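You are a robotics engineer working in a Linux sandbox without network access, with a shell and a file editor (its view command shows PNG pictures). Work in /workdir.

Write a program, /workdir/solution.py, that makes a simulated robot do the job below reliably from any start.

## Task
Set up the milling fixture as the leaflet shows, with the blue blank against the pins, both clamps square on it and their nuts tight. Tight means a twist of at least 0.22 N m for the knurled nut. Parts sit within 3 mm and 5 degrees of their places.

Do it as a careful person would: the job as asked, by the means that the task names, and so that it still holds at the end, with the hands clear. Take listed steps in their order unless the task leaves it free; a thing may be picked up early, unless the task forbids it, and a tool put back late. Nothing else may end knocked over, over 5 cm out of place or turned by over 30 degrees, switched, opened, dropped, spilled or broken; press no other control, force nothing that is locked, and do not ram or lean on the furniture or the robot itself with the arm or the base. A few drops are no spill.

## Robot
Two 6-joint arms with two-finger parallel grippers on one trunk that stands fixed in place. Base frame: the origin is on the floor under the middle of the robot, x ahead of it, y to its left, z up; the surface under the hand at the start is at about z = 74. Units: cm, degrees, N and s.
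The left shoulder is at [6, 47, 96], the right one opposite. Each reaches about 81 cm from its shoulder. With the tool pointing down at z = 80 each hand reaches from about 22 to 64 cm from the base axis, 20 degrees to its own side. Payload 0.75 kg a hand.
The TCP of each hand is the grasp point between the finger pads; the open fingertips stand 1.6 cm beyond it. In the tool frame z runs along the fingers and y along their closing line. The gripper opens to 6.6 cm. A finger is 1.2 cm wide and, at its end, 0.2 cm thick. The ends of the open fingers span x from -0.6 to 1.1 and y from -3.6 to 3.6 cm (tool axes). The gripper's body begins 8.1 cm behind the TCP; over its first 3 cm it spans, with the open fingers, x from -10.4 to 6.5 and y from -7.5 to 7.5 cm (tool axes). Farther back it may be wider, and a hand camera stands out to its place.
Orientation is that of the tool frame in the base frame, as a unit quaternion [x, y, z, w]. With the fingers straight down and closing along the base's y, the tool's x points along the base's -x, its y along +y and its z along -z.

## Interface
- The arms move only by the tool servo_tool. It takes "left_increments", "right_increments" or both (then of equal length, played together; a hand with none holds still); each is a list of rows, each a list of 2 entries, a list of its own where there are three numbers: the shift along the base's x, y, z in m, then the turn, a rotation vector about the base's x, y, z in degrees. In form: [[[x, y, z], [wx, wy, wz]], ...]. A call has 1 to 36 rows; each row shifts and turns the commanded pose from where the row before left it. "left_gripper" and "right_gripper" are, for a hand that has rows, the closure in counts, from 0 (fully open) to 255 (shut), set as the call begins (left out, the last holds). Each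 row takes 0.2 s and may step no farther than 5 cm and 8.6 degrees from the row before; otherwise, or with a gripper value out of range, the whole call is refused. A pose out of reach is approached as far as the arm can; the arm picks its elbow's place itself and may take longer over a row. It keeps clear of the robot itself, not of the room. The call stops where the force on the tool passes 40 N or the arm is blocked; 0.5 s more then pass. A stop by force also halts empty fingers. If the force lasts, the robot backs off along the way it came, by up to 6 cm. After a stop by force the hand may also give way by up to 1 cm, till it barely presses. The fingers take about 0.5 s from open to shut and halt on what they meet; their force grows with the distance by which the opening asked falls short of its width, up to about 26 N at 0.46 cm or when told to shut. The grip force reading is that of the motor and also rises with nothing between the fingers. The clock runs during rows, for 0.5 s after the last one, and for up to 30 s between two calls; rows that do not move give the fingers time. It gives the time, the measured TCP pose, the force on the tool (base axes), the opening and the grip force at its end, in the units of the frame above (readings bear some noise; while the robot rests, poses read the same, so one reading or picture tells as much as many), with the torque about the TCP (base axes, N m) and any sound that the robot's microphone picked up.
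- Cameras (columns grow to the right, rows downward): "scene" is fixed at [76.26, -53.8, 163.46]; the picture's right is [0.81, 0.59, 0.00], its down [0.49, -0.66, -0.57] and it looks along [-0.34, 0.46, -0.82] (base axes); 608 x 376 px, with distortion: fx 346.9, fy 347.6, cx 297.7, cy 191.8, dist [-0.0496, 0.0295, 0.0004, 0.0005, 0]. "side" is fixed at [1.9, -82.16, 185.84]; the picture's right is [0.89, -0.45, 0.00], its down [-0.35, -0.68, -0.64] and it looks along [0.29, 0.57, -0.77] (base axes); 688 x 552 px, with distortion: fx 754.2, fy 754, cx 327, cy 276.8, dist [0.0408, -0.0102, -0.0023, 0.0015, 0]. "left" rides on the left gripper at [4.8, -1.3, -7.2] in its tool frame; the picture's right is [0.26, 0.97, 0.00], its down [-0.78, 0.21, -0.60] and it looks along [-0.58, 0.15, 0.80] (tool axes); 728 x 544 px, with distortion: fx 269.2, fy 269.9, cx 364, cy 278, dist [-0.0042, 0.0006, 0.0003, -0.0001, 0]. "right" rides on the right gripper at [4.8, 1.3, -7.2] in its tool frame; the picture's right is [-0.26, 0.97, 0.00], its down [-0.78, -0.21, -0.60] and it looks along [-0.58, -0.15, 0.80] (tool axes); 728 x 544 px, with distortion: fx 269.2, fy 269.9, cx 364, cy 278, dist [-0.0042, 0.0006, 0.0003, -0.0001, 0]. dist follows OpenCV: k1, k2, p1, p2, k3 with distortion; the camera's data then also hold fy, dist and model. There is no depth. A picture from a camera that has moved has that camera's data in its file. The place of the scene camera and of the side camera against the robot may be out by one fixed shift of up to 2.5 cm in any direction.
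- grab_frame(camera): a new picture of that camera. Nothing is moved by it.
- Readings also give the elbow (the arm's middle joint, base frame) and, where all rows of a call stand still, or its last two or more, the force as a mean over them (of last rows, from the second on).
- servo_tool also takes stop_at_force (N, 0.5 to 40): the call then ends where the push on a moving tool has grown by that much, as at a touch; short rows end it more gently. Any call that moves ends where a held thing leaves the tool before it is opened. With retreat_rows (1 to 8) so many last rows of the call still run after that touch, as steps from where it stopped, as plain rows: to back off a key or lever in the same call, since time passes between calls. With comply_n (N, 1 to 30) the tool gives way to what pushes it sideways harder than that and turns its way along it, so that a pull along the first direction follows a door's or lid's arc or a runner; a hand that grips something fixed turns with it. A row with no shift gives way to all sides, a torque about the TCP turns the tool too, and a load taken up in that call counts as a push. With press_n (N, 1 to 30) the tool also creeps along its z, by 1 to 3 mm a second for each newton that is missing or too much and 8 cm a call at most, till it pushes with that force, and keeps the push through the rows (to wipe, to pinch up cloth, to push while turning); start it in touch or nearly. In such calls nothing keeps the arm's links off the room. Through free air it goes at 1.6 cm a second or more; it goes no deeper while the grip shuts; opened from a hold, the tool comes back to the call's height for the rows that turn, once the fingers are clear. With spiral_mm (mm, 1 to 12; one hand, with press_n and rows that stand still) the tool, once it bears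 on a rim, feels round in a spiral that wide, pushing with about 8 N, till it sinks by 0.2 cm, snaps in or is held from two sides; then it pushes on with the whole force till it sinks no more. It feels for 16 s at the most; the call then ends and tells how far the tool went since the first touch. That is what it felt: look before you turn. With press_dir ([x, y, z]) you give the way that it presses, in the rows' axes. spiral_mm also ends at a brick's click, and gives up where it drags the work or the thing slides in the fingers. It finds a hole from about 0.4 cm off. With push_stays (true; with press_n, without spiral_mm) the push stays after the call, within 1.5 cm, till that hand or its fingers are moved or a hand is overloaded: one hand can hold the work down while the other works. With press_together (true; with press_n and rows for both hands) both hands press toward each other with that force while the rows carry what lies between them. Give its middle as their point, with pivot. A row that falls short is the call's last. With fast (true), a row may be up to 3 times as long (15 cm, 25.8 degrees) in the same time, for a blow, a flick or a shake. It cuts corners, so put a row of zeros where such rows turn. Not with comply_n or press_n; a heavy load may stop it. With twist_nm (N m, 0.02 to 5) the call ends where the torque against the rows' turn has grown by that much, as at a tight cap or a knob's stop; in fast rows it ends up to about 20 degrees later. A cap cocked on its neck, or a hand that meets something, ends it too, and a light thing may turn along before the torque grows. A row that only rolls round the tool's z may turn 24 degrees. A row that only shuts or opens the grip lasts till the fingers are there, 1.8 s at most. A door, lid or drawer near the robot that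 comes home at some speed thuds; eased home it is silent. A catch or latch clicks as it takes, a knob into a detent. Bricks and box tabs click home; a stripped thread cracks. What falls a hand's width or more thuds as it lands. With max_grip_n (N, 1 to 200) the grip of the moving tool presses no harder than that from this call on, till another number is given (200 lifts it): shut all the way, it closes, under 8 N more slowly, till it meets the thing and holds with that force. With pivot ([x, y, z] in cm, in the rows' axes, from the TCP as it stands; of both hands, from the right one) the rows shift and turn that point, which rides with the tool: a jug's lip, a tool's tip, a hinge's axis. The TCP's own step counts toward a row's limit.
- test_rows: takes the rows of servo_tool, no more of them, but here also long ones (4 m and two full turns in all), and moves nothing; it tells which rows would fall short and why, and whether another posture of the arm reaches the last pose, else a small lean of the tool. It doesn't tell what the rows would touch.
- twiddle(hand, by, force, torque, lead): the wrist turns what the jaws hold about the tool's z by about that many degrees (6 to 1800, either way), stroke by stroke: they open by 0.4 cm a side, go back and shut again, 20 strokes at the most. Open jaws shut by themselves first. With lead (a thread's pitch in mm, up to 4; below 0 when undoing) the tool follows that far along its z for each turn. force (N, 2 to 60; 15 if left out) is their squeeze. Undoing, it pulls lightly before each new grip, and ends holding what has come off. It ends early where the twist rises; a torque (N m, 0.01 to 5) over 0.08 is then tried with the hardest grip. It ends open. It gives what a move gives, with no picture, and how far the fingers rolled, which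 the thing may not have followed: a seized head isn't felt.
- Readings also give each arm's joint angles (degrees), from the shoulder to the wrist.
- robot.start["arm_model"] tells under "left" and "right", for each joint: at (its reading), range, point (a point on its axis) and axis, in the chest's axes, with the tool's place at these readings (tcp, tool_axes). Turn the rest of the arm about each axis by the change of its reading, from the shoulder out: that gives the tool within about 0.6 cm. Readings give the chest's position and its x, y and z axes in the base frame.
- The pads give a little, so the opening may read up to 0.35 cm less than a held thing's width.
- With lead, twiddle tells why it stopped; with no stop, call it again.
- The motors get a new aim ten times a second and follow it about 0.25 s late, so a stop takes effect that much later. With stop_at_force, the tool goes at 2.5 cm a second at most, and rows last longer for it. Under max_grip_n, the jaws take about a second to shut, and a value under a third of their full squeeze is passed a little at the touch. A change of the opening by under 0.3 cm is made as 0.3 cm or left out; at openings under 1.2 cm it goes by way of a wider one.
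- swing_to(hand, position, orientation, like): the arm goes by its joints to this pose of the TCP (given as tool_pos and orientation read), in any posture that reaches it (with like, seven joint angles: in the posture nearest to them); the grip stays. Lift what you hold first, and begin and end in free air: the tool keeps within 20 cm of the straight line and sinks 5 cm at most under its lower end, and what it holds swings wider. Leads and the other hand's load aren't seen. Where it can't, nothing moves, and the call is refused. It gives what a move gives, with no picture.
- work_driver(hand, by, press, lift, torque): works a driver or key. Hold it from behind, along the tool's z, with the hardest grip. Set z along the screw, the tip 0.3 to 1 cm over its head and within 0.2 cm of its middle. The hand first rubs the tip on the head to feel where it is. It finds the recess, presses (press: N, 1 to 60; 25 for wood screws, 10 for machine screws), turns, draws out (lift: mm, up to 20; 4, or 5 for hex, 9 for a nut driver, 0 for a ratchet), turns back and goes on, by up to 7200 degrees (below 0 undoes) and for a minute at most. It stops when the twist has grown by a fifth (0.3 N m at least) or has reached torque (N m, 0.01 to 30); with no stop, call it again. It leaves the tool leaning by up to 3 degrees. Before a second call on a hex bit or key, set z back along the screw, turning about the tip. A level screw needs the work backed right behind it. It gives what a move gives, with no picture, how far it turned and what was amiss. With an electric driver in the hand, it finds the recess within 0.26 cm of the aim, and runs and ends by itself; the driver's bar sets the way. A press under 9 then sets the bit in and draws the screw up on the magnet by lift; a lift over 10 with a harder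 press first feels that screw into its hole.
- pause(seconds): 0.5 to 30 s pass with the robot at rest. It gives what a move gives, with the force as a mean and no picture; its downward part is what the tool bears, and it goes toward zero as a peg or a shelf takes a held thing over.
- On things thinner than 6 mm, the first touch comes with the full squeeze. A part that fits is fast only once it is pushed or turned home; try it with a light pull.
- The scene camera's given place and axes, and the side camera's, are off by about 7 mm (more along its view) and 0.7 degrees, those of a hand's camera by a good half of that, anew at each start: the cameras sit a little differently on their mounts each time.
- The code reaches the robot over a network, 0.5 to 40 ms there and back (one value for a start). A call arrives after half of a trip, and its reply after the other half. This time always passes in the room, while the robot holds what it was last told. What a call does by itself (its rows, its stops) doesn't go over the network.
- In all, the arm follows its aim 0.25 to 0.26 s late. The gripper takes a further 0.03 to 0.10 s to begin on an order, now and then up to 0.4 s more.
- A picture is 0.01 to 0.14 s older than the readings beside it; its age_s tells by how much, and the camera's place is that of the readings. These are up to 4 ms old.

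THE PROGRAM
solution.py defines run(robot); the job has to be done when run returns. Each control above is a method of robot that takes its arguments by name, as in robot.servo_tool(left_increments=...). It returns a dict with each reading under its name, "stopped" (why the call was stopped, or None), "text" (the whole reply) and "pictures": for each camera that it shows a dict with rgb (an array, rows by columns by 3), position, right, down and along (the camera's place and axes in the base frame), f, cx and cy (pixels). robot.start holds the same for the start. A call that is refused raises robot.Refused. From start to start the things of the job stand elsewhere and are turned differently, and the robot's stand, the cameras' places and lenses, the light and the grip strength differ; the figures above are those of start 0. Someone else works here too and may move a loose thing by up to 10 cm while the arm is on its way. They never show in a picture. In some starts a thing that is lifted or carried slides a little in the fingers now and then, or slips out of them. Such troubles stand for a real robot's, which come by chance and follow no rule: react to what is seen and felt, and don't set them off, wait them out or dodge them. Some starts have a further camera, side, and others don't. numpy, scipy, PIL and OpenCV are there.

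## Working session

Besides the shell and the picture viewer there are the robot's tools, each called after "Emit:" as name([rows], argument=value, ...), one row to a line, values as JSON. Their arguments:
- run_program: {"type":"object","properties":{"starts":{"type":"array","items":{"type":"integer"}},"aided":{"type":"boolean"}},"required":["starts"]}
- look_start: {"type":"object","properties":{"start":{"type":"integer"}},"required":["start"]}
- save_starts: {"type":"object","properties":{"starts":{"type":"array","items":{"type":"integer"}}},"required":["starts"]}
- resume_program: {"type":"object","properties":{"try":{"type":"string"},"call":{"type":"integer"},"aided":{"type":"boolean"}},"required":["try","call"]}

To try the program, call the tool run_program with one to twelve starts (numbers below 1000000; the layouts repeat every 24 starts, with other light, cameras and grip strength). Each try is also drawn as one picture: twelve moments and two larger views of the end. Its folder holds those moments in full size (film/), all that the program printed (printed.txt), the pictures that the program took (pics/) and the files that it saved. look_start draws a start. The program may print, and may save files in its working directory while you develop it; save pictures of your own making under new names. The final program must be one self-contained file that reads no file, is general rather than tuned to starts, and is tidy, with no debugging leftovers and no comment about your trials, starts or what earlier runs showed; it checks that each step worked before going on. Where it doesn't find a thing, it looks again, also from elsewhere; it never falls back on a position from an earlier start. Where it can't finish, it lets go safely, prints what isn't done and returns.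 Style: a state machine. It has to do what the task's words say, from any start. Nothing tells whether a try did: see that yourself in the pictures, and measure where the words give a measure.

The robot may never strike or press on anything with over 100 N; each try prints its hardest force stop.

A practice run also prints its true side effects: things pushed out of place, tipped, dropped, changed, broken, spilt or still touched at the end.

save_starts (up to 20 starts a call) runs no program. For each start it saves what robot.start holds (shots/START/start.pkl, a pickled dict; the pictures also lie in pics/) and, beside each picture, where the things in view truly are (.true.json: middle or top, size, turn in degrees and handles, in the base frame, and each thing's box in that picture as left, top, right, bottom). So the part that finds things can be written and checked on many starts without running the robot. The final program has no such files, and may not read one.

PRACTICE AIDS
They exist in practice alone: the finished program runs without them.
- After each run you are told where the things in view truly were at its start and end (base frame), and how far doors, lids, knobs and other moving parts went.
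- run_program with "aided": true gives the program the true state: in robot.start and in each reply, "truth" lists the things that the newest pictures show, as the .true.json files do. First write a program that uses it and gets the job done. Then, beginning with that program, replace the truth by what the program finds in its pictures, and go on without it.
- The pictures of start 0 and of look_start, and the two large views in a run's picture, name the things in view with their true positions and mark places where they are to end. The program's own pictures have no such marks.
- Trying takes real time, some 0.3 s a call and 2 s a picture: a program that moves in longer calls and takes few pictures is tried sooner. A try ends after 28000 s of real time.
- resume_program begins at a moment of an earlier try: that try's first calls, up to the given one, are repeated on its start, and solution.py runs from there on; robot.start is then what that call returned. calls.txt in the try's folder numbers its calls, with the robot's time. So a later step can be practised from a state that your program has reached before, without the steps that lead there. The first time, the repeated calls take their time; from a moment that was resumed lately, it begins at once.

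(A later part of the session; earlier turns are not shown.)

```bash
cd /workdir && cat src/40_world.py src/42_find.py src/45_scout.py
```

```text
# ---------------------------------------------------------------- the world as known

PEGS = ("button", "pin", "post")
HEIGHTS = {"button": 2.6, "pin": 3.6, "post": 3.8, "blank": 1.2, "clamp": 1.2, "washer": 0.4, "nut": 1.7}
WIDTHS = {"button": 1.4, "pin": 1.4, "post": 1.4, "blank": 3.8, "clamp": 2.4, "washer": 2.2, "nut": 3.0}
MASSES = {"blank": 0.5, "clamp": 0.17, "nut": 0.07}
STUD_HEIGHT = 4.9


@dataclass(eq=False)
class Thing:
    kind: str
    pose: np.ndarray

    @property
    def shape(self):
        return SHAPES[self.kind]

    @property
    def middle(self):
        return carry(self.pose, self.shape.middle)


def overlap(one, other):
    """Whether two things would take up the same room; a shank in a hole or a ring on a stud does not count."""
    def within(a, b):
        corners = a.shape.corners[a.shape.corners[:, 2] > (SHANK - 0.1 if a.kind in PEGS else -9)]
        core = carry(a.pose, corners.mean(axis=0) + 0.6 * (corners - corners.mean(axis=0)))
        return (b.shape.distance(carry(inverse(b.pose), core)) < 0).any()

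    return "stud" not in (one.kind, other.kind) and (within(one, other) or within(other, one))


@dataclass(eq=False)
class Place:
    """Where a part is to rest; so far above that it meets the rim of a hole or stud, and so far it is let go."""
    pose: np.ndarray
    entry: float = 0.0
    release: float = 0.0


def in_hole(plate, hole):
    return Place(plate @ frame(HOLES[hole] - SHANK * UP), SHANK, 0.35)


def leaflet_steps(plate):
    """The kinds of part in the leaflet's order, each with its place."""
    steps = [(kind, in_hole(plate, hole))
             for kind, holes in zip(PEGS, (BUTTON_HOLES, PIN_HOLES, POST_HOLES)) for hole in holes]
    steps.append(("blank", Place(plate @ frame([-2.4, -0.2, 1.2]))))
    for kind, height, release in (("clamp", 2.4, 0.0), ("washer", 3.6, 0.5), ("nut", 4.0, 0.5)):
        steps += [(kind, Place(plate @ frame(HOLES[hole] + height * UP), STUD_HEIGHT - height, release))
                  for hole in STUD_HOLES]
    return steps


class World:
    """The bench and the things on it."""

    def __init__(self, plate):
        self.plate, self.bench = plate, plate[2, 3] - PLATE_HEIGHT
        self.things = [Thing("plate", plate), *[Thing("stud", plate @ frame(HOLES[hole])) for hole in STUD_HOLES]]
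        self.outline = None

    def margin(self, point):
        """How far within the bench's edge a point lies."""
        return cv2.pointPolygonTest(self.outline, (float(point[0]), float(point[1])), True)

    def occupied(self, thing):
        return any(overlap(thing, other) for other in self.things)

    def bodies(self, *left_out):
        return [(thing.shape, thing.pose) for thing in self.things if thing not in left_out]

    def of_kind(self, *kinds):
        return [thing for thing in self.things if thing.kind in kinds]


class Surroundings:
    """The bodies near one place, ready for many questions about clearance."""

    def __init__(self, bodies, place, reach=26):
        near = [(shape, pose) for shape, pose in bodies if shape.distance(carry(inverse(pose), place)) < reach]
        self.points = np.vstack([np.zeros((0, 3)), *[carry(pose, shape.skin) for shape, pose in near]])
        self.large = [(shape, inverse(pose)) for shape, pose in near if shape.radius > 3]

    def gap(self, shape, pose):
        local = carry(inverse(pose), self.points)
        low, high = shape.corners.min(axis=0) - 2, shape.corners.max(axis=0) + 2
        local = local[np.all((local > low) & (local < high), axis=1)]
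        corners = carry(pose, shape.corners)
        gaps = [other.distance(carry(back, corners)).min() for other, back in self.large]
        return min(2.0, shape.distance(local).min(initial=2.0), *gaps)

    def hand_gap(self, tool, opening):
        """The least gap of the fingers, or that of the palm less a margin."""
        return min(self.gap(PALM, tool) - 0.3, *[self.gap(*finger) for finger in fingers_at(tool, opening)])

# ---------------------------------------------------------------- finding things

WOOD, NOT_WOOD, STEEL, DARK, BRASS, BLUE = range(6)
COLOURS = {"leaflet": NOT_WOOD, "stand": BLUE, "board": BLUE, "blank": BLUE, "clamp": DARK, "nut": STEEL,
           "washer": STEEL, "post": BRASS, "button": DARK, "pin": STEEL}
COUNTS = {"leaflet": 1, "stand": 1, "board": 1, "blank": 1, "clamp": 2, "nut": 2, "washer": 2, "post": 2,
          "button": 3, "pin": 3}
STAND_HOLES = box((-4.5, 0, 4.5), (-5, 0, 5), [2.2])
BOARD_SEATS = box((-3, 3), [0], [1.7])
LEAFLET_FOOT = Shape().solid(box((0, 4), (-21, 21), (0, 1)))
PER_CM = 3


def ramp(values, low, high):
    return np.clip((values - low) / (high - low), 0, 1)


def wood_colour(views, bench):
    """The bench's colour as one camera sees it."""
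    grid = level_grid([52, 0, bench], 22, 52, 0.5).reshape(-1, 3)
    return np.median(np.vstack([view.sample(view.rgb, grid[in_sight(view, grid, [])], 0) for view in views]), axis=0)


def colour_classes(view):
    """Per class of colour, how well each pixel fits it."""
    if view.colours is None:
        tone = np.log((cv2.GaussianBlur(view.rgb.astype(np.float32), (0, 0), 0.7) + 8) / np.float32(view.arm.wood + 8))
        light, cold = tone.mean(axis=2), tone[..., 2] - tone[..., 0]
        blue, brass = ramp(cold, 0.35, 0.55), ramp(cold, -0.2, -0.4)
        dark = np.maximum(ramp(light, -0.35, -0.65) * ramp(cold, 0.04, 0.12), ramp(light, -0.9, -1.15))
        dark *= 1 - blue - brass
        steel = ramp(cold, 0.05, 0.14) * (1 - blue) * ramp(light, -0.75, -0.45)
        other = np.minimum(blue + brass + dark + steel, 1)
        view.colours = [np.uint8(255 * fit) for fit in (1 - other, other, steel, dark, brass, blue)]
    return view.colours


def uncovered(view, bodies):
    """A mask of the pixels that show neither the fingers nor the given bodies."""
    mask = np.full(view.rgb.shape[:2], 255, np.uint8)
    for shape, pose in [*view.fingers, *bodies]:
        points = carry(pose, np.vstack([shape.corners, shape.points]))
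        points = points[unit(points - view.eye) @ view.pose[:3, 2] > 0.2]
        if len(points) > 2:
            cv2.fillConvexPoly(mask, cv2.convexHull(np.int32(view.project(points))), 0)
    return cv2.erode(mask, np.ones((5, 5), np.uint8))


def colour_at(views, masks, points, colour):
    """How well points fit a class of colour, over the pictures that show them; the nearer ones count more."""
    total, weights = np.zeros((2,) + points.shape[:-1], np.float32)
    for view, mask in zip(views, masks):
        seen = sample(np.dstack([colour_classes(view)[colour], mask]), view.project(points), 0) / np.float32(255)
        weight = seen[..., 1] * (30 ** 2 / ((points - view.eye) ** 2).sum(axis=-1)) ** 2
        total += weight * seen[..., 0]
        weights += weight
    return total / (weights + 0.003), weights / (weights + 0.003)


def rests(kind):
    """The ways a thing lies on a level: its pose there, the height at which it shows best, its distinct turns."""
    shape = SHAPES[kind]
    if kind == "leaflet":
        return [(np.eye(4), 0.2, np.arange(-21, 22, 3) * DEG)]
    period = {"stand": 180, "board": 180, "blank": 180, "clamp": 360}.get(kind, 0)
    turns = np.arange(0, period + 1e-6, 6 if period == 180 else 12)[:-1 if period else None] * DEG
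    ways = [(frame(-shape.middle * [1, 1, 0]), {"board": 0.8, "stand": 2.2, "clamp": 0.8}.get(kind) or HEIGHTS[kind], turns)]
    if kind in PEGS:
        lying = frame([0, 0, HEAD_RADIUS], rot_y(np.pi / 2)) @ frame(-shape.middle)
        ways.append((lying, 1.0, np.arange(0, 360, 15) * DEG))
    return ways


def stencil(shape, pose, height):
    """Weights that add up to one within a shape's section, and to minus one in a band round it."""
    half = (np.ceil((np.abs(carry(pose, shape.corners)[:, :2]).max() + 2) * PER_CM) + 0.5) / PER_CM
    grid = level_grid([0.5 / PER_CM, 0.5 / PER_CM, height - 0.1], half - 1e-6, half - 1e-6, PER_CM)
    local = carry(inverse(pose), grid)
    gap = shape.distance(local)
    inside, band = gap < -0.05, (gap > 0.3) & (gap < 1.0 + 0.02 * shape.radius)
    if shape is LEAFLET_FOOT:
        band &= local[..., 0] < 2
    return np.float32(inside / inside.sum()), np.float32(band / band.sum())


def best_views(views, thing, bodies, count=4):
    """The pictures that show most of a thing from nearest."""
    spots = carry(thing.pose, thing.shape.points[::len(thing.shape.points) // 8])
    worth = [in_sight(view, spots, bodies).mean() / np.linalg.norm(view.eye - thing.middle) for view in views]
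    return [views[i] for i in np.argsort(worth)[::-1][:count] if worth[i] > 0]


def is_upright(pose):
    return pose[2, 2] > 0.9


def fit_resting(thing, views, bodies, shift, turn, rise=0.3):
    """Fit a thing that rests on a level, within so much of where it is thought to be; gives the support."""
    if is_upright(thing.pose) and thing.kind in (*PEGS, "washer", "nut"):
        turn = 0.0
    pose = search(thing.shape, thing.pose, views, level_freedoms(shift, turn, rise), bodies)
    pose = search(thing.shape, pose, views, level_freedoms(shift, turn, rise) / 3, bodies)
    thing.pose, support = refine(thing.shape, pose, views, level_freedoms(0.4, min(turn, 0.1), rise), bodies)
    return support


def guesses_on_bench(world, views, masks, kind, centre, half):
    """Poses on the bench at which the colours suggest a thing, each with a score."""
    shape, guesses = LEAFLET_FOOT if kind == "leaflet" else SHAPES[kind], []
    for rest, height, turns in rests(kind):
        grid = level_grid([*centre[:2], world.bench + height], *half, PER_CM)
        fit, known = colour_at(views, masks, grid, COLOURS[kind])
        scores = []
        for turn in turns:
            inside, band = stencil(shape, frame(rotation=rot_z(turn)) @ rest, height)
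            within, seen, beside = (cv2.filter2D(image, -1, weights, borderType=cv2.BORDER_CONSTANT)
                                    for image, weights in ((fit, inside), (known, inside), (fit, band)))
            scores.append(within / np.maximum(seen, 0.6) - beside)
        best = np.max(scores, axis=0)
        peaks = (best == cv2.dilate(best, np.ones((7, 7)))) & (best > 0.25)
        peaks = zip(best[peaks], turns[np.argmax(scores, axis=0)[peaks]], grid[peaks] - height * UP)
        peaks = sorted([peak for peak in peaks if world.margin(peak[2]) > 0.3], key=lambda peak: -peak[0])
        for score, turn, spot in peaks[:3 + 2 * COUNTS[kind]]:
            ends = (0, np.pi) if kind == "clamp" or not is_upright(rest) else (0,)
            guesses += [(score, frame(spot, rot_z(turn + end)) @ rest) for end in ends]
    return guesses


def guesses_in_seats(world, views, kind):
    """The holes and seats at which the colours suggest a thing, each with a score."""
    if kind in PEGS:
        seats = [carry(stand.pose, STAND_HOLES) for stand in world.of_kind("stand")]
        seats = np.vstack([*seats, carry(world.plate, np.delete(HOLES, STUD_HOLES, axis=0))]) - SHANK * UP
    elif kind == "washer" and world.of_kind("board"):
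        seats = carry(world.of_kind("board")[0].pose, BOARD_SEATS)
    else:
        return []
    tops = seats[:, None] + circle(0.4 if kind in PEGS else 0.8, HEIGHTS[kind], 6)
    fit = colour_at(views, [uncovered(view, []) for view in views], tops, COLOURS[kind])[0].mean(axis=1)
    return [(0.7 * score, frame(seat)) for score, seat in zip(fit, seats) if score > 0.6]


def find(world, views, kind, centre, half):
    """Things of a kind in a region that the world does not know yet, the surest first."""
    bodies = world.bodies()
    masks = [uncovered(view, bodies) for view in views]
    tried = [(guess, 0.5 if SHAPES[kind].radius < 3 else 0.9) for guess in guesses_on_bench(world, views, masks, kind, centre, half)]
    tried += [(guess, 0.15) for guess in guesses_in_seats(world, views, kind)]
    rated = []
    for (score, pose), shift in tried:
        thing = Thing(kind, pose)
        if np.all(np.abs(pose[:3, 3] - centre)[:2] < half) and not world.occupied(thing):
            nearest = best_views(views, thing, bodies)
            if kind == "leaflet":
                fit_resting(thing, nearest, bodies, 3.0, 0.06)
            support = fit_resting(thing, nearest, bodies, shift, min(0.2, 0.8 / thing.shape.radius))
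            if support > 0.2 and support + 0.4 * score > (0.57 if COLOURS[kind] in (STEEL, NOT_WOOD) else 0.66):
                rated.append((support + 0.4 * score, thing))
                thing.info = (round(float(score), 2), round(float(support), 2))
    found = []
    for _, thing in sorted(rated, key=lambda pair: -pair[0]):
        if not any(overlap(thing, other) for other in found):
            found.append(thing)
    return found


def bench_outline(world, views):
    """The corners of the wood round the plate."""
    grid = level_grid([55, 0, world.bench], 40, 62, 1)
    wood, known = colour_at(views, [uncovered(view, []) for view in views], grid, WOOD)
    near_plate = np.all(np.abs(carry(inverse(world.plate), grid))[..., :2] < PLATE_HALF + 6, axis=-1)
    solid = cv2.morphologyEx(np.uint8((wood > 0.6) & (known > 0.5)), cv2.MORPH_OPEN, np.ones((3, 3)))
    labels = cv2.connectedComponents(solid, connectivity=4)[1]
    ours = np.isin(labels, labels[near_plate & (labels > 0)])
    return cv2.convexHull(np.float32(grid[ours][:, :2]))

# ---------------------------------------------------------------- looking round

BENCH = 74.0
# Place, heading and lean of the left hand; the right one mirrors them.
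PARKED = ((28, 46, 97), 0, 0)
LOOKOUTS = (((38, 10, 94), -35, 6), ((30, 8, 94), -50, 0), ((29, 27, 95), -15, 0), ((44, 27, 95), -25, 15),
            ((46, 46, 95), 0, 15), PARKED)
PLATE_VIEWS = ((0, 0), (55, 5), (35, 30), (0, 40), (-35, 30), (-55, 5), (0, -20))


def posted(arm, post):
    (x, y, z), heading, lean = post
    side = np.sign(arm.shoulder[1])
    return tool_frame([x, side * y, z], side * heading * DEG, lean * DEG)


def view_pose(arm, target, distance, heading, lean, lowest):
    """A pose in reach, near the wished one, from which the camera sees a point clear of the fingers; or None."""
    sight = np.array([-np.sin(20 * DEG), 0, np.cos(20 * DEG)])
    changes = itertools.product(range(-30, 41, 5), range(0, 22, 2))
    for tilt, back in sorted(changes, key=lambda change: abs(change[0]) / 5 + change[1] / 2):
        tool = tool_frame((0, 0, 0), heading, lean + tilt * DEG)
        tool = shifted(tool, target - carry(tool, arm.mount[:3, 3] + (distance + back) * sight))
        if tool[2, 3] > lowest and arm.solve(tool, -4 * DEG) is not None:
            return tool
    return None


def calibrate(arm, survey):
    """Look at the plate from many sides; gives the pictures."""
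    views = []
    for post in LOOKOUTS:
        arm.swing(posted(arm, post))
        views.append(arm.look())
        if survey.add(views[-1]):
            break
    else:
        raise Trouble(f"the {arm.side} hand's camera does not find the plate")
    survey.solve()
    for heading, lean in PLATE_VIEWS:
        centre = survey.plate[:3, 3]
        tool = view_pose(arm, centre, 20, arm.bearing(centre) + heading * DEG, lean * DEG, BENCH + 12)
        if tool is not None:
            arm.swing(tool)
            views.append(arm.look())
            if survey.add(views[-1]):
                survey.solve()
    return views


def scan(arm, posts):
    views = []
    for post in posts:
        arm.swing(posted(arm, post))
        views.append(arm.look())
    return views
```

```bash
cd /workdir && cat src/50_plan.py; cat dev/lay2.py dev/t.py dev/rec.py dev/x4.py dev/x3.py dev/ld.py dev/build.sh dev/sheet.py
```

```text
# ---------------------------------------------------------------- planning

@dataclass(eq=False)
class Hold:
    """A way to hold a part: its pose in the tool's frame."""
    pose: np.ndarray
    cost: float


@dataclass
class Carry:
    """One arm's way with a part: the tool's pose where it takes it and where it leaves it."""
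    cost: float
    arm: Arm
    hold: Hold
    pick: np.ndarray
    opening: float
    place: Place
    drop: np.ndarray


def holding(point, heading, lean, depth):
    """The part's pose in a tool that pinches a point of it, with the fingers' lowest corner so far below that."""
    corner = np.array([0.38 + 0.55 * np.sign(lean) * min(1, abs(lean) / (10 * DEG)), 0, 1.6])
    down = np.array([np.sin(lean), 0, np.cos(lean)])
    pinch = np.array([0.38, 0, corner[2] - (depth - (corner[0] - 0.38) * down[0]) / down[2]])
    return frame(pinch) @ inverse(tool_frame(point, heading, lean))


@functools.cache
def holds_of(kind):
    holds = []
    for degrees in (0, 10, 18, 25, 30, 35, 40, 45, 50, -10, -18, -25, -30, -35, -40, -45, -50):
        lean = degrees * DEG
        cost = 0.6 * (degrees / 40) ** 2 + 0.008 * max(0, abs(degrees) - 40) ** 2 + 0.8 * (degrees < 0)
        if kind == "blank":
            holds += [Hold(holding([0, y, 0.8], np.pi / 2, lean, 0.6), cost + 2 * abs(y)) for y in (0, -1, 1)]
        elif kind == "clamp":
            holds += [Hold(holding([x, 0, 0.8], heading, lean, 0.6), cost + 0.6 * abs(x - 1.4))
                      for x in (1.4, 0, 3) for heading in (0, np.pi)]
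        elif kind == "washer":
            holds.append(Hold(holding([0, 0, 0.2], 0, lean, 0.45), cost))
            if abs(degrees) < 20:
                holds.append(Hold(holding([0, 0, 0.25], 0, lean, 0.24), cost + 2))
        elif kind == "nut":
            holds.append(Hold(holding([0, 0, 1.15], 0, lean, 0.7), cost))
        else:
            height = {"button": 2.1, "pin": 2.6, "post": 2.7}[kind]
            holds.append(Hold(holding([0, 0, height], 0, lean, 0.7), cost))
            if degrees % 10 == 0 or abs(degrees) == 45:
                lying = frame(rotation=rot_y(np.pi / 2))
                holds += [Hold(holding([height, 0, 0], heading, lean, 0.56) @ lying, cost + 1) for heading in (0, np.pi)]
    return holds


def turns_of(kind):
    """The turns about its own z under which a part is the same."""
    step = {"blank": 180, "clamp": 360}.get(kind, 15)
    return [frame(rotation=rot_z(angle)) for angle in np.arange(0, 360, step) * DEG]


def strain(arm, tool):
    """How awkward a pose is for an arm: 0 when easy, infinite when out of reach."""
    q = arm.solve(tool)
    if q is None:
        return np.inf
    spare = np.minimum(q - JOINT_LOW, JOINT_HIGH - q) / DEG
    return float(2 * (np.maximum(1 - spare / [20, 10, 20, 30, 20, 25], 0) ** 2).sum() + 0.05 * q[5] ** 2)


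def crowding(around, bench, tool, opening):
    """The cost of having the hand near other things as it comes down to a pose; infinite where it would touch."""
    fingers = np.vstack([carry(pose, shape.corners) for shape, pose in fingers_at(tool, opening)])
    if carry(tool, PALM.corners)[:, 2].min() < bench + 0.4 or fingers[:, 2].min() < bench - 0.05:
        return np.inf
    gap = around.hand_gap(tool, opening)
    if gap > 0.05:
        gap = min(gap, around.hand_gap(shifted(tool, 1.5 * UP), opening))
    return 5 * max(0, 1 - gap / 0.8) ** 2 if gap > 0.05 else np.inf


class Stance:
    """The best ways for the hands to have one part at one pose."""

    def __init__(self, world, part, pose, spares):
        self.kind, self.pose, self.spares, self.bench = part.kind, pose, spares, world.bench
        self.around = Surroundings(world.bodies(part), pose[:3, 3])
        self.found = {}

    def best(self, arm, hold):
        """The cost, the tool's pose and the fingers' opening."""
        if (arm, hold) not in self.found:
            tools = [self.pose @ turn @ inverse(hold.pose) for turn in turns_of(self.kind)]
            tools = [tool for tool in tools if abs(tool[2, 1]) < 0.1 and tool[2, 2] < -0.62]
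            best = (np.inf, None, None)
            for cost, tool in sorted(((strain(arm, tool), tool) for tool in tools), key=lambda pair: pair[0]):
                if cost < best[0] and arm.solve(shifted(tool, 4 * UP), 3 * DEG) is not None:
                    for spare, extra in self.spares:
                        opening = WIDTHS[self.kind] + 2 * spare
                        if cost + extra < best[0]:
                            total = cost + extra + crowding(self.around, self.bench, tool, opening)
                            best = min(best, (total, tool, opening), key=lambda way: way[0])
            self.found[arm, hold] = best
        return self.found[arm, hold]


TAKING, LEAVING = ((0.7, 0), (0.45, 0.6), (0.3, 1.5)), ((0.35, 0),)
RELAY_COST = 4.0


def ranked(stance, arms):
    """Each arm and hold that is possible in a stance, the cheapest first."""
    ways = [(stance.best(arm, hold)[0] + hold.cost, arm, hold) for arm in arms for hold in holds_of(stance.kind)]
    return sorted([way for way in ways if way[0] < np.inf], key=lambda way: way[0])


def cheapest(ways, stance):
    """The way that is best when it also has to serve in another stance."""
    best = (np.inf, None, None)
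    for cost, arm, hold in ways:
        if cost < best[0]:
            best = min(best, (cost + stance.best(arm, hold)[0], arm, hold), key=lambda way: way[0])
    return best


def relay_places(world, part, arms):
    """Free places that suit both arms, each with the cost of leaving the part there."""
    places = []
    if part.kind in PEGS:
        places = [(0, in_hole(world.plate, hole)) for hole in np.flatnonzero((RINGS == "-") & (HOLES[:, 0] < -2))]
        places = [(cost, place) for cost, place in places if not world.occupied(Thing(part.kind, place.pose))
                  and np.linalg.norm(place.pose[:3, 3] - part.pose[:3, 3]) > 1]
        if is_upright(part.pose):
            return places
    rest = rests(part.kind)[-1][0]
    turns = np.arange(0, {"blank": 180, "washer": 1, "nut": 1}.get(part.kind, 360), 22.5) * DEG
    spots = list(level_grid([42, 0, world.bench], 18, 31, 0.4).reshape(-1, 3))
    spots.sort(key=lambda spot: max(np.linalg.norm(spot - arm.shoulder) for arm in arms))
    used = []
    for spot in spots:
        if len(used) < 10 and world.margin(spot) > 4 and all(np.linalg.norm(spot - other) > 3 for other in used):
            around = Surroundings(world.bodies(part), spot, 12)
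            poses = [frame(spot, rot_z(turn)) @ rest for turn in turns]
            poses = [pose for pose in poses if around.gap(part.shape, pose) > 1.5
                     and min(map(world.margin, carry(pose, part.shape.corners))) > 1.5]
            places += [(2 * (part.kind in PEGS), Place(pose)) for pose in poses]
            used += [spot] if poses else []
    return places


def plan_carry(world, arms, part, goal):
    """The next carry on the best way to the goal: straight there, or to a place where the part is taken anew."""
    start = Stance(world, part, part.pose, TAKING)
    end = Stance(world, part, shifted(goal.pose, goal.release * UP), LEAVING)
    firsts = ranked(start, arms)
    best, arm, hold = cheapest(firsts, end)
    choice = (arm, hold, goal, end)
    if firsts and best > RELAY_COST + firsts[0][0]:
        lasts = ranked(end, arms)[:12]
        for extra, place in relay_places(world, part, arms):
            middle = Stance(world, part, place.pose, TAKING)
            cost, arm, hold = cheapest(firsts[:20], middle)
            cost += RELAY_COST + extra
            if cost < best:
                onward = cheapest(lasts, middle)[0]
                cost += onward if onward < np.inf else 30 if place.entry else 60
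            if cost < best:
                best, choice = cost, (arm, hold, place, middle)
    if best == np.inf:
        return None
    arm, hold, place, stance = choice
    return Carry(best, arm, hold, *start.best(arm, hold)[1:], place, stance.best(arm, hold)[1])


@dataclass
class Shove:
    """A level stroke of the shut fingers, and where it should leave the part."""
    cost: float
    arm: Arm
    start: np.ndarray
    stroke: np.ndarray
    result: np.ndarray


def slid(part, point, stroke, spread):
    """The poses through which a flat part goes when a point of it is moved; spread is how wide it bears."""
    poses, count = [part.pose], int(np.linalg.norm(stroke) / 0.7) + 1
    for _ in range(count):
        middle = carry(poses[-1], part.shape.middle)
        across = np.cross(UP, carry(poses[-1], point) - middle)
        turn = across @ stroke / count / (spread ** 2 + across @ across)
        poses.append(moved(poses[-1], np.r_[stroke / count - turn * across, turn * UP], middle))
    return poses


def shove_start(world, arm, part, contact, stroke, floor):
    """The cost and the tool's pose for shut fingers just behind a point of a part, clear for a stroke."""
    own, others = Surroundings([(part.shape, part.pose)], contact), Surroundings(world.bodies(part), contact)
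    best = (np.inf, None)
    for lean, swivel in itertools.product((0, 15, 25, 35, 42), (0, 20, -20, 45, -45)):
        cost = (lean / 40) ** 2 + abs(swivel) / 90
        tool = tool_frame(contact, arm.bearing(contact) + swivel * DEG, lean * DEG)
        lowest = carry(tool, FINGERS[1].corners)[:4]
        tool = shifted(tool, np.r_[(contact - lowest.mean(axis=0))[:2], floor - lowest[:, 2].min()])
        if cost >= best[0] or arm.solve(tool) is None:
            continue
        backs = (back for back in np.arange(0.4, 4, 0.15) if own.hand_gap(shifted(tool, -back * unit(stroke)), 0) > 0.35)
        tool = shifted(tool, -next(backs, 9) * unit(stroke))
        for share in (0, 0.5, 1):
            pose = shifted(tool, share * stroke)
            cost += (strain(arm, pose) + crowding(others, world.bench, pose, 0)) / 3 if cost < best[0] else 0
        best = min(best, (cost, tool), key=lambda way: way[0])
    return best


def plan_rake(world, arms, part):
    """A pull from behind that turns a far blank or clamp and draws it in, to where it can be picked up; or None."""
    arm = min(arms, key=lambda arm: np.linalg.norm(arm.shoulder - part.middle))
    sizes = np.ptp(part.shape.corners, axis=0)
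    short, long = np.eye(3)[np.argsort(sizes[:2])]
    inward = unit((arm.shoulder - part.middle) * [1, 1, 0])
    short = short * -np.sign(inward @ part.pose[:3, :3] @ short)
    around = Surroundings(world.bodies(part), part.middle)
    best = None
    for along, slant, length in itertools.product((0.38, -0.38, 0.2, -0.2), (0, 0.5), (3, 5, 7)):
        point = part.shape.middle + sizes * (along * long + short / 2)
        stroke = length * unit(slant * inward - part.pose[:3, :3] @ short)
        ways = [slid(part, point, stroke, spread * part.shape.radius) for spread in (0.6, 1.0)]
        gap = min(around.gap(part.shape, pose) for poses in ways for pose in poses[1:])
        if gap < 0.3 or min(world.margin(carry(poses[-1], part.shape.middle)) for poses in ways) < 8:
            continue
        picks = [ranked(Stance(world, part, poses[-1], TAKING), [arm]) for poses in ways]
        cost = np.mean([pick[0][0] if pick else 20 - length for pick in picks]) + 0.1 * length + 2 * max(0, 1.3 - gap)
        if best is None or cost < best.cost:
            stroke += 0.35 * unit(stroke)
            extra, start = shove_start(world, arm, part, carry(part.pose, point), stroke, world.bench + 0.3)
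            if cost + extra < (np.inf if best is None else best.cost):
                best = Shove(cost + extra, arm, start, stroke, ways[1][-1])
    return best
import sys,time; sys.path.insert(0,'/workdir/dev')
from t12 import *
def getworld(run):
    f=f'/tmp/w_{run}.pkl'
    if not os.path.exists(f):
        link,survey,views,W=detect(run); pickle.dump((W.plate,W.outline,[(t.kind,t.pose) for t in W.things]),open(f,'wb'))
    link,survey,views=S.load(open(sorted(glob.glob(f'/workdir/runs/{run}/state_*.pkz'))[0],'rb').read())
    pl,out,th=pickle.load(open(f,'rb')); W=World(pl); W.outline=out; W.things=[Thing(*t) for t in th]
    return list(link.arms.values()),W
def lean_of(T): return np.arctan2(T[2,0],-T[2,2])/-DEG
def simulate(arms,W,name):
    line=''; t0=time.time(); done=set()
    for kind,goal in leaflet_steps(W.plate):
        loose=[t for t in W.of_kind(kind) if t not in done]; part=min(loose,key=lambda t:np.linalg.norm(t.middle-goal.pose[:3,3]))
        line+=f' {kind[:2]}'
        for i in range(5):
            c=plan_carry(W,arms,part,goal)
            if kind in('blank','clamp') and (c is None or c.cost>14):
                r=plan_rake(W,arms,part)
                if r: line+=f'[rake {r.cost:.1f} l{lean_of(r.start):.0f} {np.linalg.norm(r.stroke):.0f}cm]'; part.pose=r.result; continue
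            if c is None: line+='[NONE d=%.0f]'%min(np.hypot(*(part.middle-a.shoulder)[:2]) for a in arms); break
            line+=f'{c.arm.side[0].upper()}{lean_of(c.pick):.0f}'+(f'/{lean_of(c.drop):.0f}' if abs(lean_of(c.drop)-lean_of(c.pick))>3 else '')+(f'({c.cost:.0f})' if i==0 and c.cost>3.5 else '')
            part.pose=c.place.pose
            if c.place is goal: break
            line+='>'+('h' if c.place.entry else 'f')
        part.pose=goal.pose; done.add(part)
    print(name,W.plate[:2,3].round(),f'{time.time()-t0:.0f}s',line,flush=True)
if __name__=='__main__':
    for r in sys.argv[1:]: simulate(*getworld(r),r)

# ---- development only: helpers for experiments
SHOTS=[]
def draw(view,items,centre,half=70,scale=2.9,text=''):
    c=view.project(centre); M=np.array([[scale,0,(half-c[0])*scale],[0,scale,(half-c[1])*scale]]); n=int(2*half*scale)
    im=cv2.warpAffine(view.rgb,M,(n,n),flags=cv2.INTER_CUBIC); im=np.uint8(255*(im/255)**.75)
    for k,(shape,pose) in enumerate(items):
        for p in (Trace(view,shape,pose).pixels@M[:,:2].T+M[:,2])[::2]: cv2.circle(im,(int(p[0]*16),int(p[1]*16)),16,[(0,255,0),(255,0,255)][k%2],-1,cv2.LINE_AA,4)
    text=f'{REC.n} {text}'; cv2.putText(im,text,(4,16),0,.5,(0,0,0),3); cv2.putText(im,text,(4,16),0,.5,(255,255,0),1)
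    cv2.imwrite(f'dbg_{REC.n:04d}_{len(SHOTS):03d}.jpg',im[...,::-1]); SHOTS.append(1)
class Pick(pickle.Pickler):
    def persistent_id(s,o):
        if isinstance(o,Rec): return 'robot'
        for k,v in [*SHAPES.items(),*FINGERS.items()]:
            if o is v: return ('shape',k)
class Unpick(pickle.Unpickler):
    def persistent_load(s,i): return REC if i=='robot' else {**SHAPES,**FINGERS}[i[1]]
    def find_class(s,m,n): return globals()[n] if n in ('Arm','Link','View','Survey','Thing','World','Job','Hold','Place','Carry','Shove','Step') else super().find_class(m,n)
def save(obj,name=''):
    import io
    main=sys.modules.setdefault(Arm.__module__,type(sys)('m'))
    for n in ('Arm','Link','View','Survey','Thing','World','Job','Hold','Place','Carry','Shove','Step'):
        if n in globals(): setattr(main,n,globals()[n])
    f=io.BytesIO(); Pick(f).dump(obj); open(f'state_{REC.n:04d}{name}.pkz','wb').write(zlib.compress(f.getvalue()))
def load(data):
    import io
    obj=Unpick(io.BytesIO(zlib.decompress(data))).load()
    for a in (obj[0] if isinstance(obj,tuple) else obj.link).arms.values(): a.__dict__.setdefault('trim',np.zeros(3))
    return obj
def resume(robot,path,n):
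    global REC
    REC=Rec(robot,n); obj=load(open('/workdir/runs/'+path,'rb').read()); link=obj[0] if isinstance(obj,tuple) else obj.link
    if 'left_tool_pos' in robot.start: link.reading=robot.start; [a.update() for a in link.arms.values()]
    return obj
def truth_things(world,s):
    import glob,json
    th={}
    for f in glob.glob(f'/workdir/shots/{s}/pics/*.true.json'):
        for t in json.load(open(f))['things']: th[(t['name'],tuple(t['centre']))]=t
    for t in th.values():
        k={'rest button':'button','locating pin':'pin','heel post':'post','blued blank':'blank','strap clamp':'clamp','thick washer':'washer','knurled nut':'nut','pin stand':'stand','washer board':'board'}[t['name']]
        R=rot_z((t['yaw']+(90 if k in('blank','clamp') else 0))*DEG)
        P=frame([*t['centre'][:2],t['foot_top_z'][0]-74+world.bench],R)@frame([-SHAPES[k].middle[0],0,0])
        world.things.append(Thing(k,P))
def mm(v): return (np.array(v)*10).round(1)

# ---- development only
import pickle, time, sys, zlib, base64, traceback
class Rec:
    """records every call"""
    def __init__(s,robot,first=0): s.r=robot; s.start=robot.start; s.Refused=robot.Refused; s.n=first; s.f=open('calls.pkl','wb'); pickle.dump(('start',first,{},{k:v for k,v in robot.start.items()}),s.f); s.t=0
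    def __getattr__(s,name):
        def f(**kw):
            r=getattr(s.r,name)(**kw); s.n+=1; s.t=r.get('time',s.t)
            d=dict(r); d['pictures']={c:{k:v for k,v in p.items() if k!='rgb'} for c,p in r.get('pictures',{}).items()}
            pickle.dump((name,s.n,kw,d),s.f); s.f.flush(); return r
        return f
LOG=None; REC=None
def log(*a):
    global LOG
    if LOG is None: LOG=open('log.txt','w')
    np.set_printoptions(precision=2,suppress=True,linewidth=200)
    print(f'[{REC.n if REC else 0} {REC.t if REC else 0:.0f}]',*[round(x,2) if isinstance(x,float) else x for x in a],file=LOG,flush=True)
def run(robot):
    global REC
    REC=Rec(robot); link=Link(REC); arms=list(link.arms.values()); survey=Survey(arms,BENCH); views=[]
    look=Arm.look
    def looked(a):
        v=look(a); v.n=REC.n; return v
    Arm.look=looked
    for a in arms: a.get_in_step(); a.swing(posted(a,PARKED))
    for a in arms:
        try:
            views+=calibrate(a,survey); views+=scan(a,LOOKOUTS[1:]); log(a.side,survey.count(a),survey.solve(),survey.values[:3],survey.values[3]/DEG,a.offsets/DEG)
        except Trouble as e: log('TROUBLE',e); a.get_in_step(); a.swing(posted(a,PARKED))
    for v in views: v.arm.place(v); v.rgb=None
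    sc=link.picture('scene')
    save((link,survey,views))
def run(robot):
    link,survey=resume(robot,'011_start7/state_0038.pkz',38); W=World(survey.plate); truth_things(W,7); arm=link.arms['left']
    W.things.append(Thing('stand',frame([48,27,74])))
    jobs=list(zip(W.of_kind('button'),BUTTON_HOLES,(30,35,30),(0,0,0)))+list(zip(W.of_kind('pin'),PIN_HOLES,(0,15,35),(0,0,0)))+list(zip(W.of_kind('post'),POST_HOLES,(35,45),(0,0)))
    for th,hole,lean,_ in jobs:
      try:
        lean*=DEG; G=W.plate@frame(HOLES[hole]-[0,0,SHANK]); gz=HEIGHTS[th.kind]-(.45 if th.kind=='button' else .7)
        c1,h1,g1=best_heading(arm,W,th,carry(th.pose,[0,0,gz]),lean,2.8); c2,h2,g2=best_heading(arm,W,th,carry(G,[0,0,gz+.3]),lean,2.2)
        log('=====',th.kind,th.pose[:3,3],lean/DEG,c1,h1/DEG,g1,c2,h2/DEG,g2)
        arm.grip(2.8); T=pinching(carry(th.pose,[0,0,gz]),h1,lean); travel(arm,shifted(T,[0,0,3]))
        v=arm.look(); P=search(th.shape,th.pose,[v],level_freedoms(.9),W.bodies(th)); P,s=refine(th.shape,P,[v],level_freedoms(.5),W.bodies(th)); th.pose=P
        draw(v,[(th.shape,P)],th.middle,text=f'see {s:.2f}')
        T=pinching(carry(th.pose,[0,0,gz]),h1,lean); arm.line(T,pace=1); log('at pick',mm(twist(T,arm.pose)[:3]@T[:3,:3]))
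        v=arm.look(); P,s=refine(th.shape,P,[v],level_freedoms(.3,0,.2),W.bodies(th)); draw(v,[(th.shape,P)],th.middle,text=f'pre {s:.2f}'); log('pre',mm(P[:3,3]-th.pose[:3,3]))
        T0=arm.pose; arm.grip(0); log('grip',arm.width,link.reading['left_gripper_force'],'hand moved',mm(twist(T0,arm.pose)[:3]@T[:3,:3]))
        rel=inverse(arm.pose)@th.pose; rel[1,3]-=carry(rel,[0,0,gz])[1]
        arm.line(shifted(arm.pose,[0,0,3]),pace=1.5)
        v=arm.look(); rel2,s=fit_held(v,arm,th,rel); draw(v,[(th.shape,arm.pose@rel2)],carry(arm.pose@rel2,th.shape.middle),text=f'held {s:.2f}'); log('held',mm(twist(rel,rel2)[:3]),twist(rel,rel2)[3:]/DEG,s)
        def tool_for(tip,rel):
            axis=rel[:3,2]; l=np.arctan2(axis[0],-axis[2]); T=tool_frame((0,0,0),h2,-l); return shifted(T,tip-carry(T,rel[:3,3]))
        top=carry(W.plate,HOLES[hole]); travel(arm,tool_for(top+[0,0,1.2],rel2),top=88)
        v=arm.look(); rel3,s=fit_held(v,arm,th,rel2); draw(v,[(th.shape,arm.pose@rel3)],carry(arm.pose@rel3,th.shape.middle),text=f'over {s:.2f}'); log('over',mm(twist(rel,rel3)[:3]),twist(rel,rel3)[3:]/DEG,s,'axis',(arm.pose@rel3)[:3,2])
        f=sight_plate(v,W.plate,v.pose)
        if f: log('pnp',mm(carry(f[0]@inverse(v.pose),top)-top))
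        Rh=rot_z(h2)
        def state(t): log(t,mm((carry(arm.pose,rel3[:3,3])-top)@Rh),arm.force)
        state('hover')
        for z in (-.3,-.7,-1.1):
            arm.line(tool_for(top+[0,0,z],rel3),pace=.6,free=False); state(f'z{z}')
            if carry(arm.pose,rel3[:3,3])[2]-top[2]>z+.45: break
        v=arm.look(); rel4,s=fit_held(v,arm,th,rel3); draw(v,[(th.shape,arm.pose@rel4)],carry(arm.pose@rel4,th.shape.middle),text=f'in {s:.2f}'); log('in',mm(twist(rel3,rel4)[:3]),twist(rel3,rel4)[3:]/DEG,s)
        if carry(arm.pose,rel4[:3,3])[2]-top[2]>-.3:
            r=link.call('servo_tool',left_increments=[[[0,0,0],[0,0,0]]]*2,press_n=5,press_dir=[0,0,-1],spiral_mm=4); log(r['text'][:300]); state('spiral')
            v=arm.look(); rel4,s=fit_held(v,arm,th,rel3); draw(v,[(th.shape,arm.pose@rel4)],carry(arm.pose@rel4,th.shape.middle),text=f'spiral {s:.2f}'); log('in',mm(twist(rel3,rel4)[:3]),twist(rel3,rel4)[3:]/DEG,s)
            arm.get_in_step()
        arm.grip(2.4); state('open'); arm.line(shifted(arm.pose,[0,0,3.5]),pace=1.5); th.pose=G
        v=arm.look(); P,s=refine(th.shape,search(th.shape,G,[v],level_freedoms(.05,0,1)),[v],level_freedoms(.05,0,.5)); draw(v,[(th.shape,G)],th.middle,text=f'end {s:.2f}'); log('end',mm(P[:3,3]-G[:3,3]),s)
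      except Trouble as e:
        log('TROUBLE',e); arm.get_in_step(); arm.grip(3); arm.line(shifted(arm.pose,[0,0,3.5]))
    save((link,survey,W))
import sys,pickle,glob,json; sys.path.insert(0,'/workdir/dev')
import sol as S
from sol import *
np.set_printoptions(precision=2,suppress=True,linewidth=200)
def calls(run):
    f=open(f'/workdir/runs/{run}/calls.pkl','rb'); out=[]
    try:
        while True: out.append(pickle.load(f))
    except EOFError: return out
def getview(path):
    v=View.__new__(View); v.__dict__.update(pickle.load(open(path+'.pkl','rb'))); v.field=None
    if 'fingers' not in v.__dict__: v.fingers=fingers_at(v.tool,v.opening)
    return v
def joint_log(run,side,first=None):
    C=calls(run)
    class R: start=C[0][3] if first is None else first; Refused=KeyError
    l=Link(R()); a=l.arms[side]; rows=[]
    for name,n,kw,r in C[1:]:
        if name=='swing_to' and kw['hand']==side: a.aim=from_quaternion(kw['position'],kw['orientation'])
        for s,w in kw.get(side+'_increments',[]): a.aim=twisted(a.aim,np.r_[np.array(s)*100,np.array(w)*DEG])
        if 'time' in r:
            l.reading=r; a.update()
            if side+'_increments' in kw: rows.append((n,len(kw[side+'_increments']),joints_at(a.shoulder,a.aim)/DEG,a.q/DEG,a.force))
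    return rows

def draw(view,shape,pose,bodies=(),half=60,scale=3.4,centre=None,col=(0,255,0)):
    c=view.project(carry(pose,shape.middle)) if centre is None else np.array(centre,float)
    M=np.array([[scale,0,(half-c[0])*scale],[0,scale,(half-c[1])*scale]]); n=int(2*half*scale)
    im=cv2.warpAffine(view.rgb,M,(n,n),flags=cv2.INTER_CUBIC)
    t=Trace(view,shape,pose,bodies)
    for p in t.pixels@M[:,:2].T+M[:,2]: cv2.circle(im,(int(p[0]*16),int(p[1]*16)),18,col,-1,cv2.LINE_AA,4)
    return im
def sheet(ims,cols,out='/tmp/m.png'):
    ims=list(ims); H=max(i.shape[0] for i in ims);W=max(i.shape[1] for i in ims)
    ims=[cv2.copyMakeBorder(i,0,H-i.shape[0],0,W-i.shape[1],0) for i in ims]
    while len(ims)%cols: ims.append(ims[0]*0)
    cv2.imwrite(out,np.vstack([np.hstack(ims[i:i+cols]) for i in range(0,len(ims),cols)])[...,::-1])
def label(im,t):
    cv2.putText(im,t,(4,16),0,.5,(0,0,0),3); cv2.putText(im,t,(4,16),0,.5,(255,255,0),1); return im
def picture(run,n,side): 
    return cv2.imread(f'/workdir/runs/{run}/pics/{n:03d}_{side}.png')[...,::-1].copy()
def surveyed(run):
    link,survey,views=S.load(open(sorted(glob.glob(f'/workdir/runs/{run}/state_*.pkz'))[0],'rb').read())
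    for side in ('left','right'):
        fs=sorted(glob.glob(f'/workdir/runs/{run}/pics/*_{side}.png'))[1:]
        for v,f in zip([v for v in views if v.arm.side==side],fs): v.rgb=cv2.imread(f)[...,::-1].copy(); v.field=None
    return link,survey,views
#!/bin/bash
# build.sh extra...  -> solution.py
cd /workdir; cat src/*.py "$@" > solution.py; cat src/*.py dev/rec.py dev/t.py > dev/sol.py; python3 -m py_compile solution.py
import sys,glob,cv2,numpy as np
# sheet.py run first_call last_call [cols] [scale]
run,a,b=sys.argv[1],int(sys.argv[2]),int(sys.argv[3]); cols=int(sys.argv[4]) if len(sys.argv)>4 else 6; sc=float(sys.argv[5]) if len(sys.argv)>5 else 4/cols
fs=[f for f in sorted(glob.glob(f'/workdir/runs/{run}/dbg_*.jpg')) if a<=int(f.split('dbg_')[1][:4])<=b]
ims=[cv2.resize(cv2.imread(f),(int(406*sc),int(406*sc)),interpolation=cv2.INTER_AREA) for f in fs]
while len(ims)%cols: ims.append(ims[0]*0)
cv2.imwrite('/tmp/m.png',np.vstack([np.hstack(ims[i:i+cols]) for i in range(0,len(ims),cols)])); print(len(fs))
```

View /workdir/start0/pics/000_side.png

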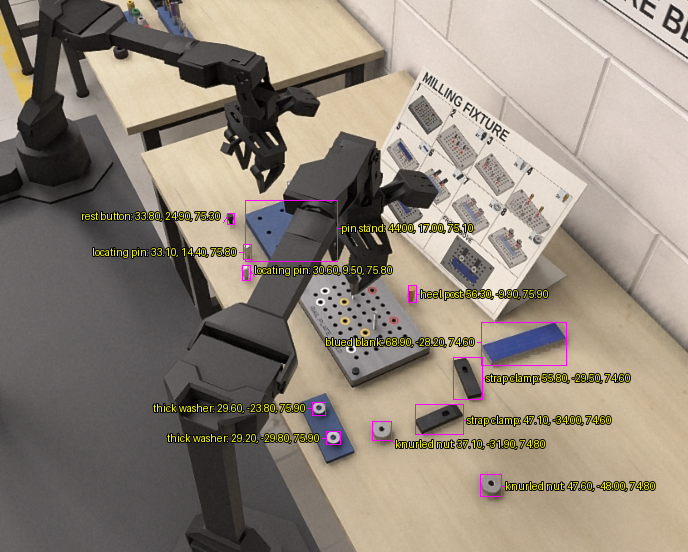

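```bash
cd /workdir && ls runs runs/012_start7 | head -80; cat runs/012_start7/log.txt | head -40; ls /tmp/w_*.pkl
```

```text
runs:
002_start1
004_start0
005_start0
005_start2
006_start4
006_start7
007_start4
007_start7
008_start7
009_start4
009_start7
010_start4
010_start7
011_start7
012_start7
013_start0
013_start1
013_start10
013_start11
013_start2
013_start3
013_start4
013_start5
013_start6
013_start7
013_start8
013_start9
014_start7

runs/012_start7:
calls.pkl
calls.txt
dbg_0042_000.jpg
dbg_0044_001.jpg
dbg_0047_002.jpg
dbg_0051_003.jpg
dbg_0054_004.jpg
dbg_0056_005.jpg
dbg_0060_006.jpg
dbg_0065_007.jpg
dbg_0067_008.jpg
dbg_0070_009.jpg
dbg_0074_010.jpg
dbg_0078_011.jpg
dbg_0081_012.jpg
dbg_0086_013.jpg
dbg_0088_014.jpg
dbg_0091_015.jpg
dbg_0095_016.jpg
dbg_0098_017.jpg
dbg_0100_018.jpg
dbg_0104_019.jpg
dbg_0109_020.jpg
dbg_0111_021.jpg
dbg_0114_022.jpg
dbg_0118_023.jpg
dbg_0122_024.jpg
dbg_0125_025.jpg
dbg_0130_026.jpg
dbg_0132_027.jpg
dbg_0135_028.jpg
dbg_0139_029.jpg
dbg_0142_030.jpg
dbg_0144_031.jpg
dbg_0148_032.jpg
dbg_0153_033.jpg
dbg_0155_034.jpg
dbg_0158_035.jpg
dbg_0162_036.jpg
dbg_0166_037.jpg
dbg_0169_038.jpg
dbg_0174_039.jpg
dbg_0176_040.jpg
dbg_0179_041.jpg
dbg_0183_042.jpg
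dbg_0187_043.jpg
dbg_0190_044.jpg
dbg_0195_045.jpg
dbg_0197_046.jpg
[38 0] ===== button [34.2   1.2  73.95] 30.0 0.08 -103.38 1.7 1.07 -14.93 0.42
[43 64] at pick [-2.1 -0.3 -2. ]
[44 64] pre [-0.2 -0.7  0. ]
[45 65] grip 1.24 32.4 hand moved [-0.4  0.8  0.6]
[47 66] held [-0.4  0.1  0.2] [0.   3.27 0.  ] 0.67
[51 74] over [-0.1  0.1 -0. ] [0.   3.53 0.  ] 0.64 axis [0.01 0.   1.  ]
[51 74] pnp [-0.  -0.1 -0.2]
[51 74] hover [ 1.2 -0.1 12.6] [ 0.  -0.8  1.2]
[52 76] z-0.3 [ 1.7 -0.  -0.1] [-0.1 -0.1  5.9]
[53 77] z-0.7 [ 2.7 -0.5 -0.1] [-1.8  1.5  6.9]
[54 77] in [ 0.5 -0.  -0.1] [-0.    1.07 -0.  ] 0.54
[55 84] time: 83.8
left_tool_pos: [47.81, 3.02, 79.35]
left_orientation: [0.148, 0.936, -0.047, 0.316]
left_force: [0.1, 1.6, 0.6]
left_mean force: [0.3, 0.63, 6.19]
left_ft_torque: [0.0, 0.01, -0.03]
left_width: 1.23
left_gripper_force: 32.3
left_joint angles: [53.1, 46.3, 0.0, 78.6, -43.6, 30.7, 68.5]
lef
[55 84] spiral [-0.2 -0.2 -7.3] [0.1 1.6 0.6]
[56 84] in [-2.3  0.2  1.7] [-0.   -5.27 -0.  ] 0.4
[58 86] open [-0.  -0.4 -7. ] [ 0.7 -1.2 -0.2]
[60 87] end [0.6 0.  0.4] 0.52
[60 87] ===== button [37.6  38.   73.95] 35.0 0.11 -75.9 1.7 1.15 -78.82 0.4
[66 98] at pick [ 2.6 -1.9  1.5]
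[67 98] pre [ 0.2 -0.1  0.6]
[68 99] grip 1.24 33.0 hand moved [ 0.5  0.3 -0.1]
[70 100] held [ 0.9 -0.2 -0.6] [-0.   3.9 -0. ] 0.65
[74 107] over [ 1.  -0.4 -0.3] [-0.    3.75 -0.  ] 0.62 axis [-0.01  0.    1.  ]
[74 107] pnp [ 0.1 -0.3 -0.2]
[74 107] hover [-1.   0.8 13.5] [ 0.4 -0.6  1.3]
[75 109] z-0.3 [-0.   0.  -1.7] [-3.3  2.9  2. ]
[76 110] z-0.7 [ 0.1  0.4 -4.6] [-3.9  2.2  2.2]
[77 111] z-1.1 [ 0.3  0.6 -8.4] [-4.   3.5  3.8]
[78 111] in [-1.2 -0.2  0.4] [-0.   -2.76 -0.  ] 0.39
[79 112] open [ 1.   0.6 -8.3] [-3.2  1.4  1.6]
[81 113] end [ 0.2 -0.5  0.4] 0.5
[81 113] ===== button [35.1  25.9  73.95] 30.0 0.1 -95.95 1.08 1.19 -34.77 0.42
/tmp/w_013_start0.pkl
/tmp/w_013_start1.pkl
/tmp/w_013_start10.pkl
/tmp/w_013_start11.pkl
/tmp/w_013_start2.pkl
/tmp/w_013_start3.pkl
/tmp/w_013_start4.pkl
/tmp/w_013_start5.pkl
/tmp/w_013_start6.pkl
/tmp/w_013_start7.pkl
/tmp/w_013_start8.pkl
/tmp/w_013_start9.pkl
```

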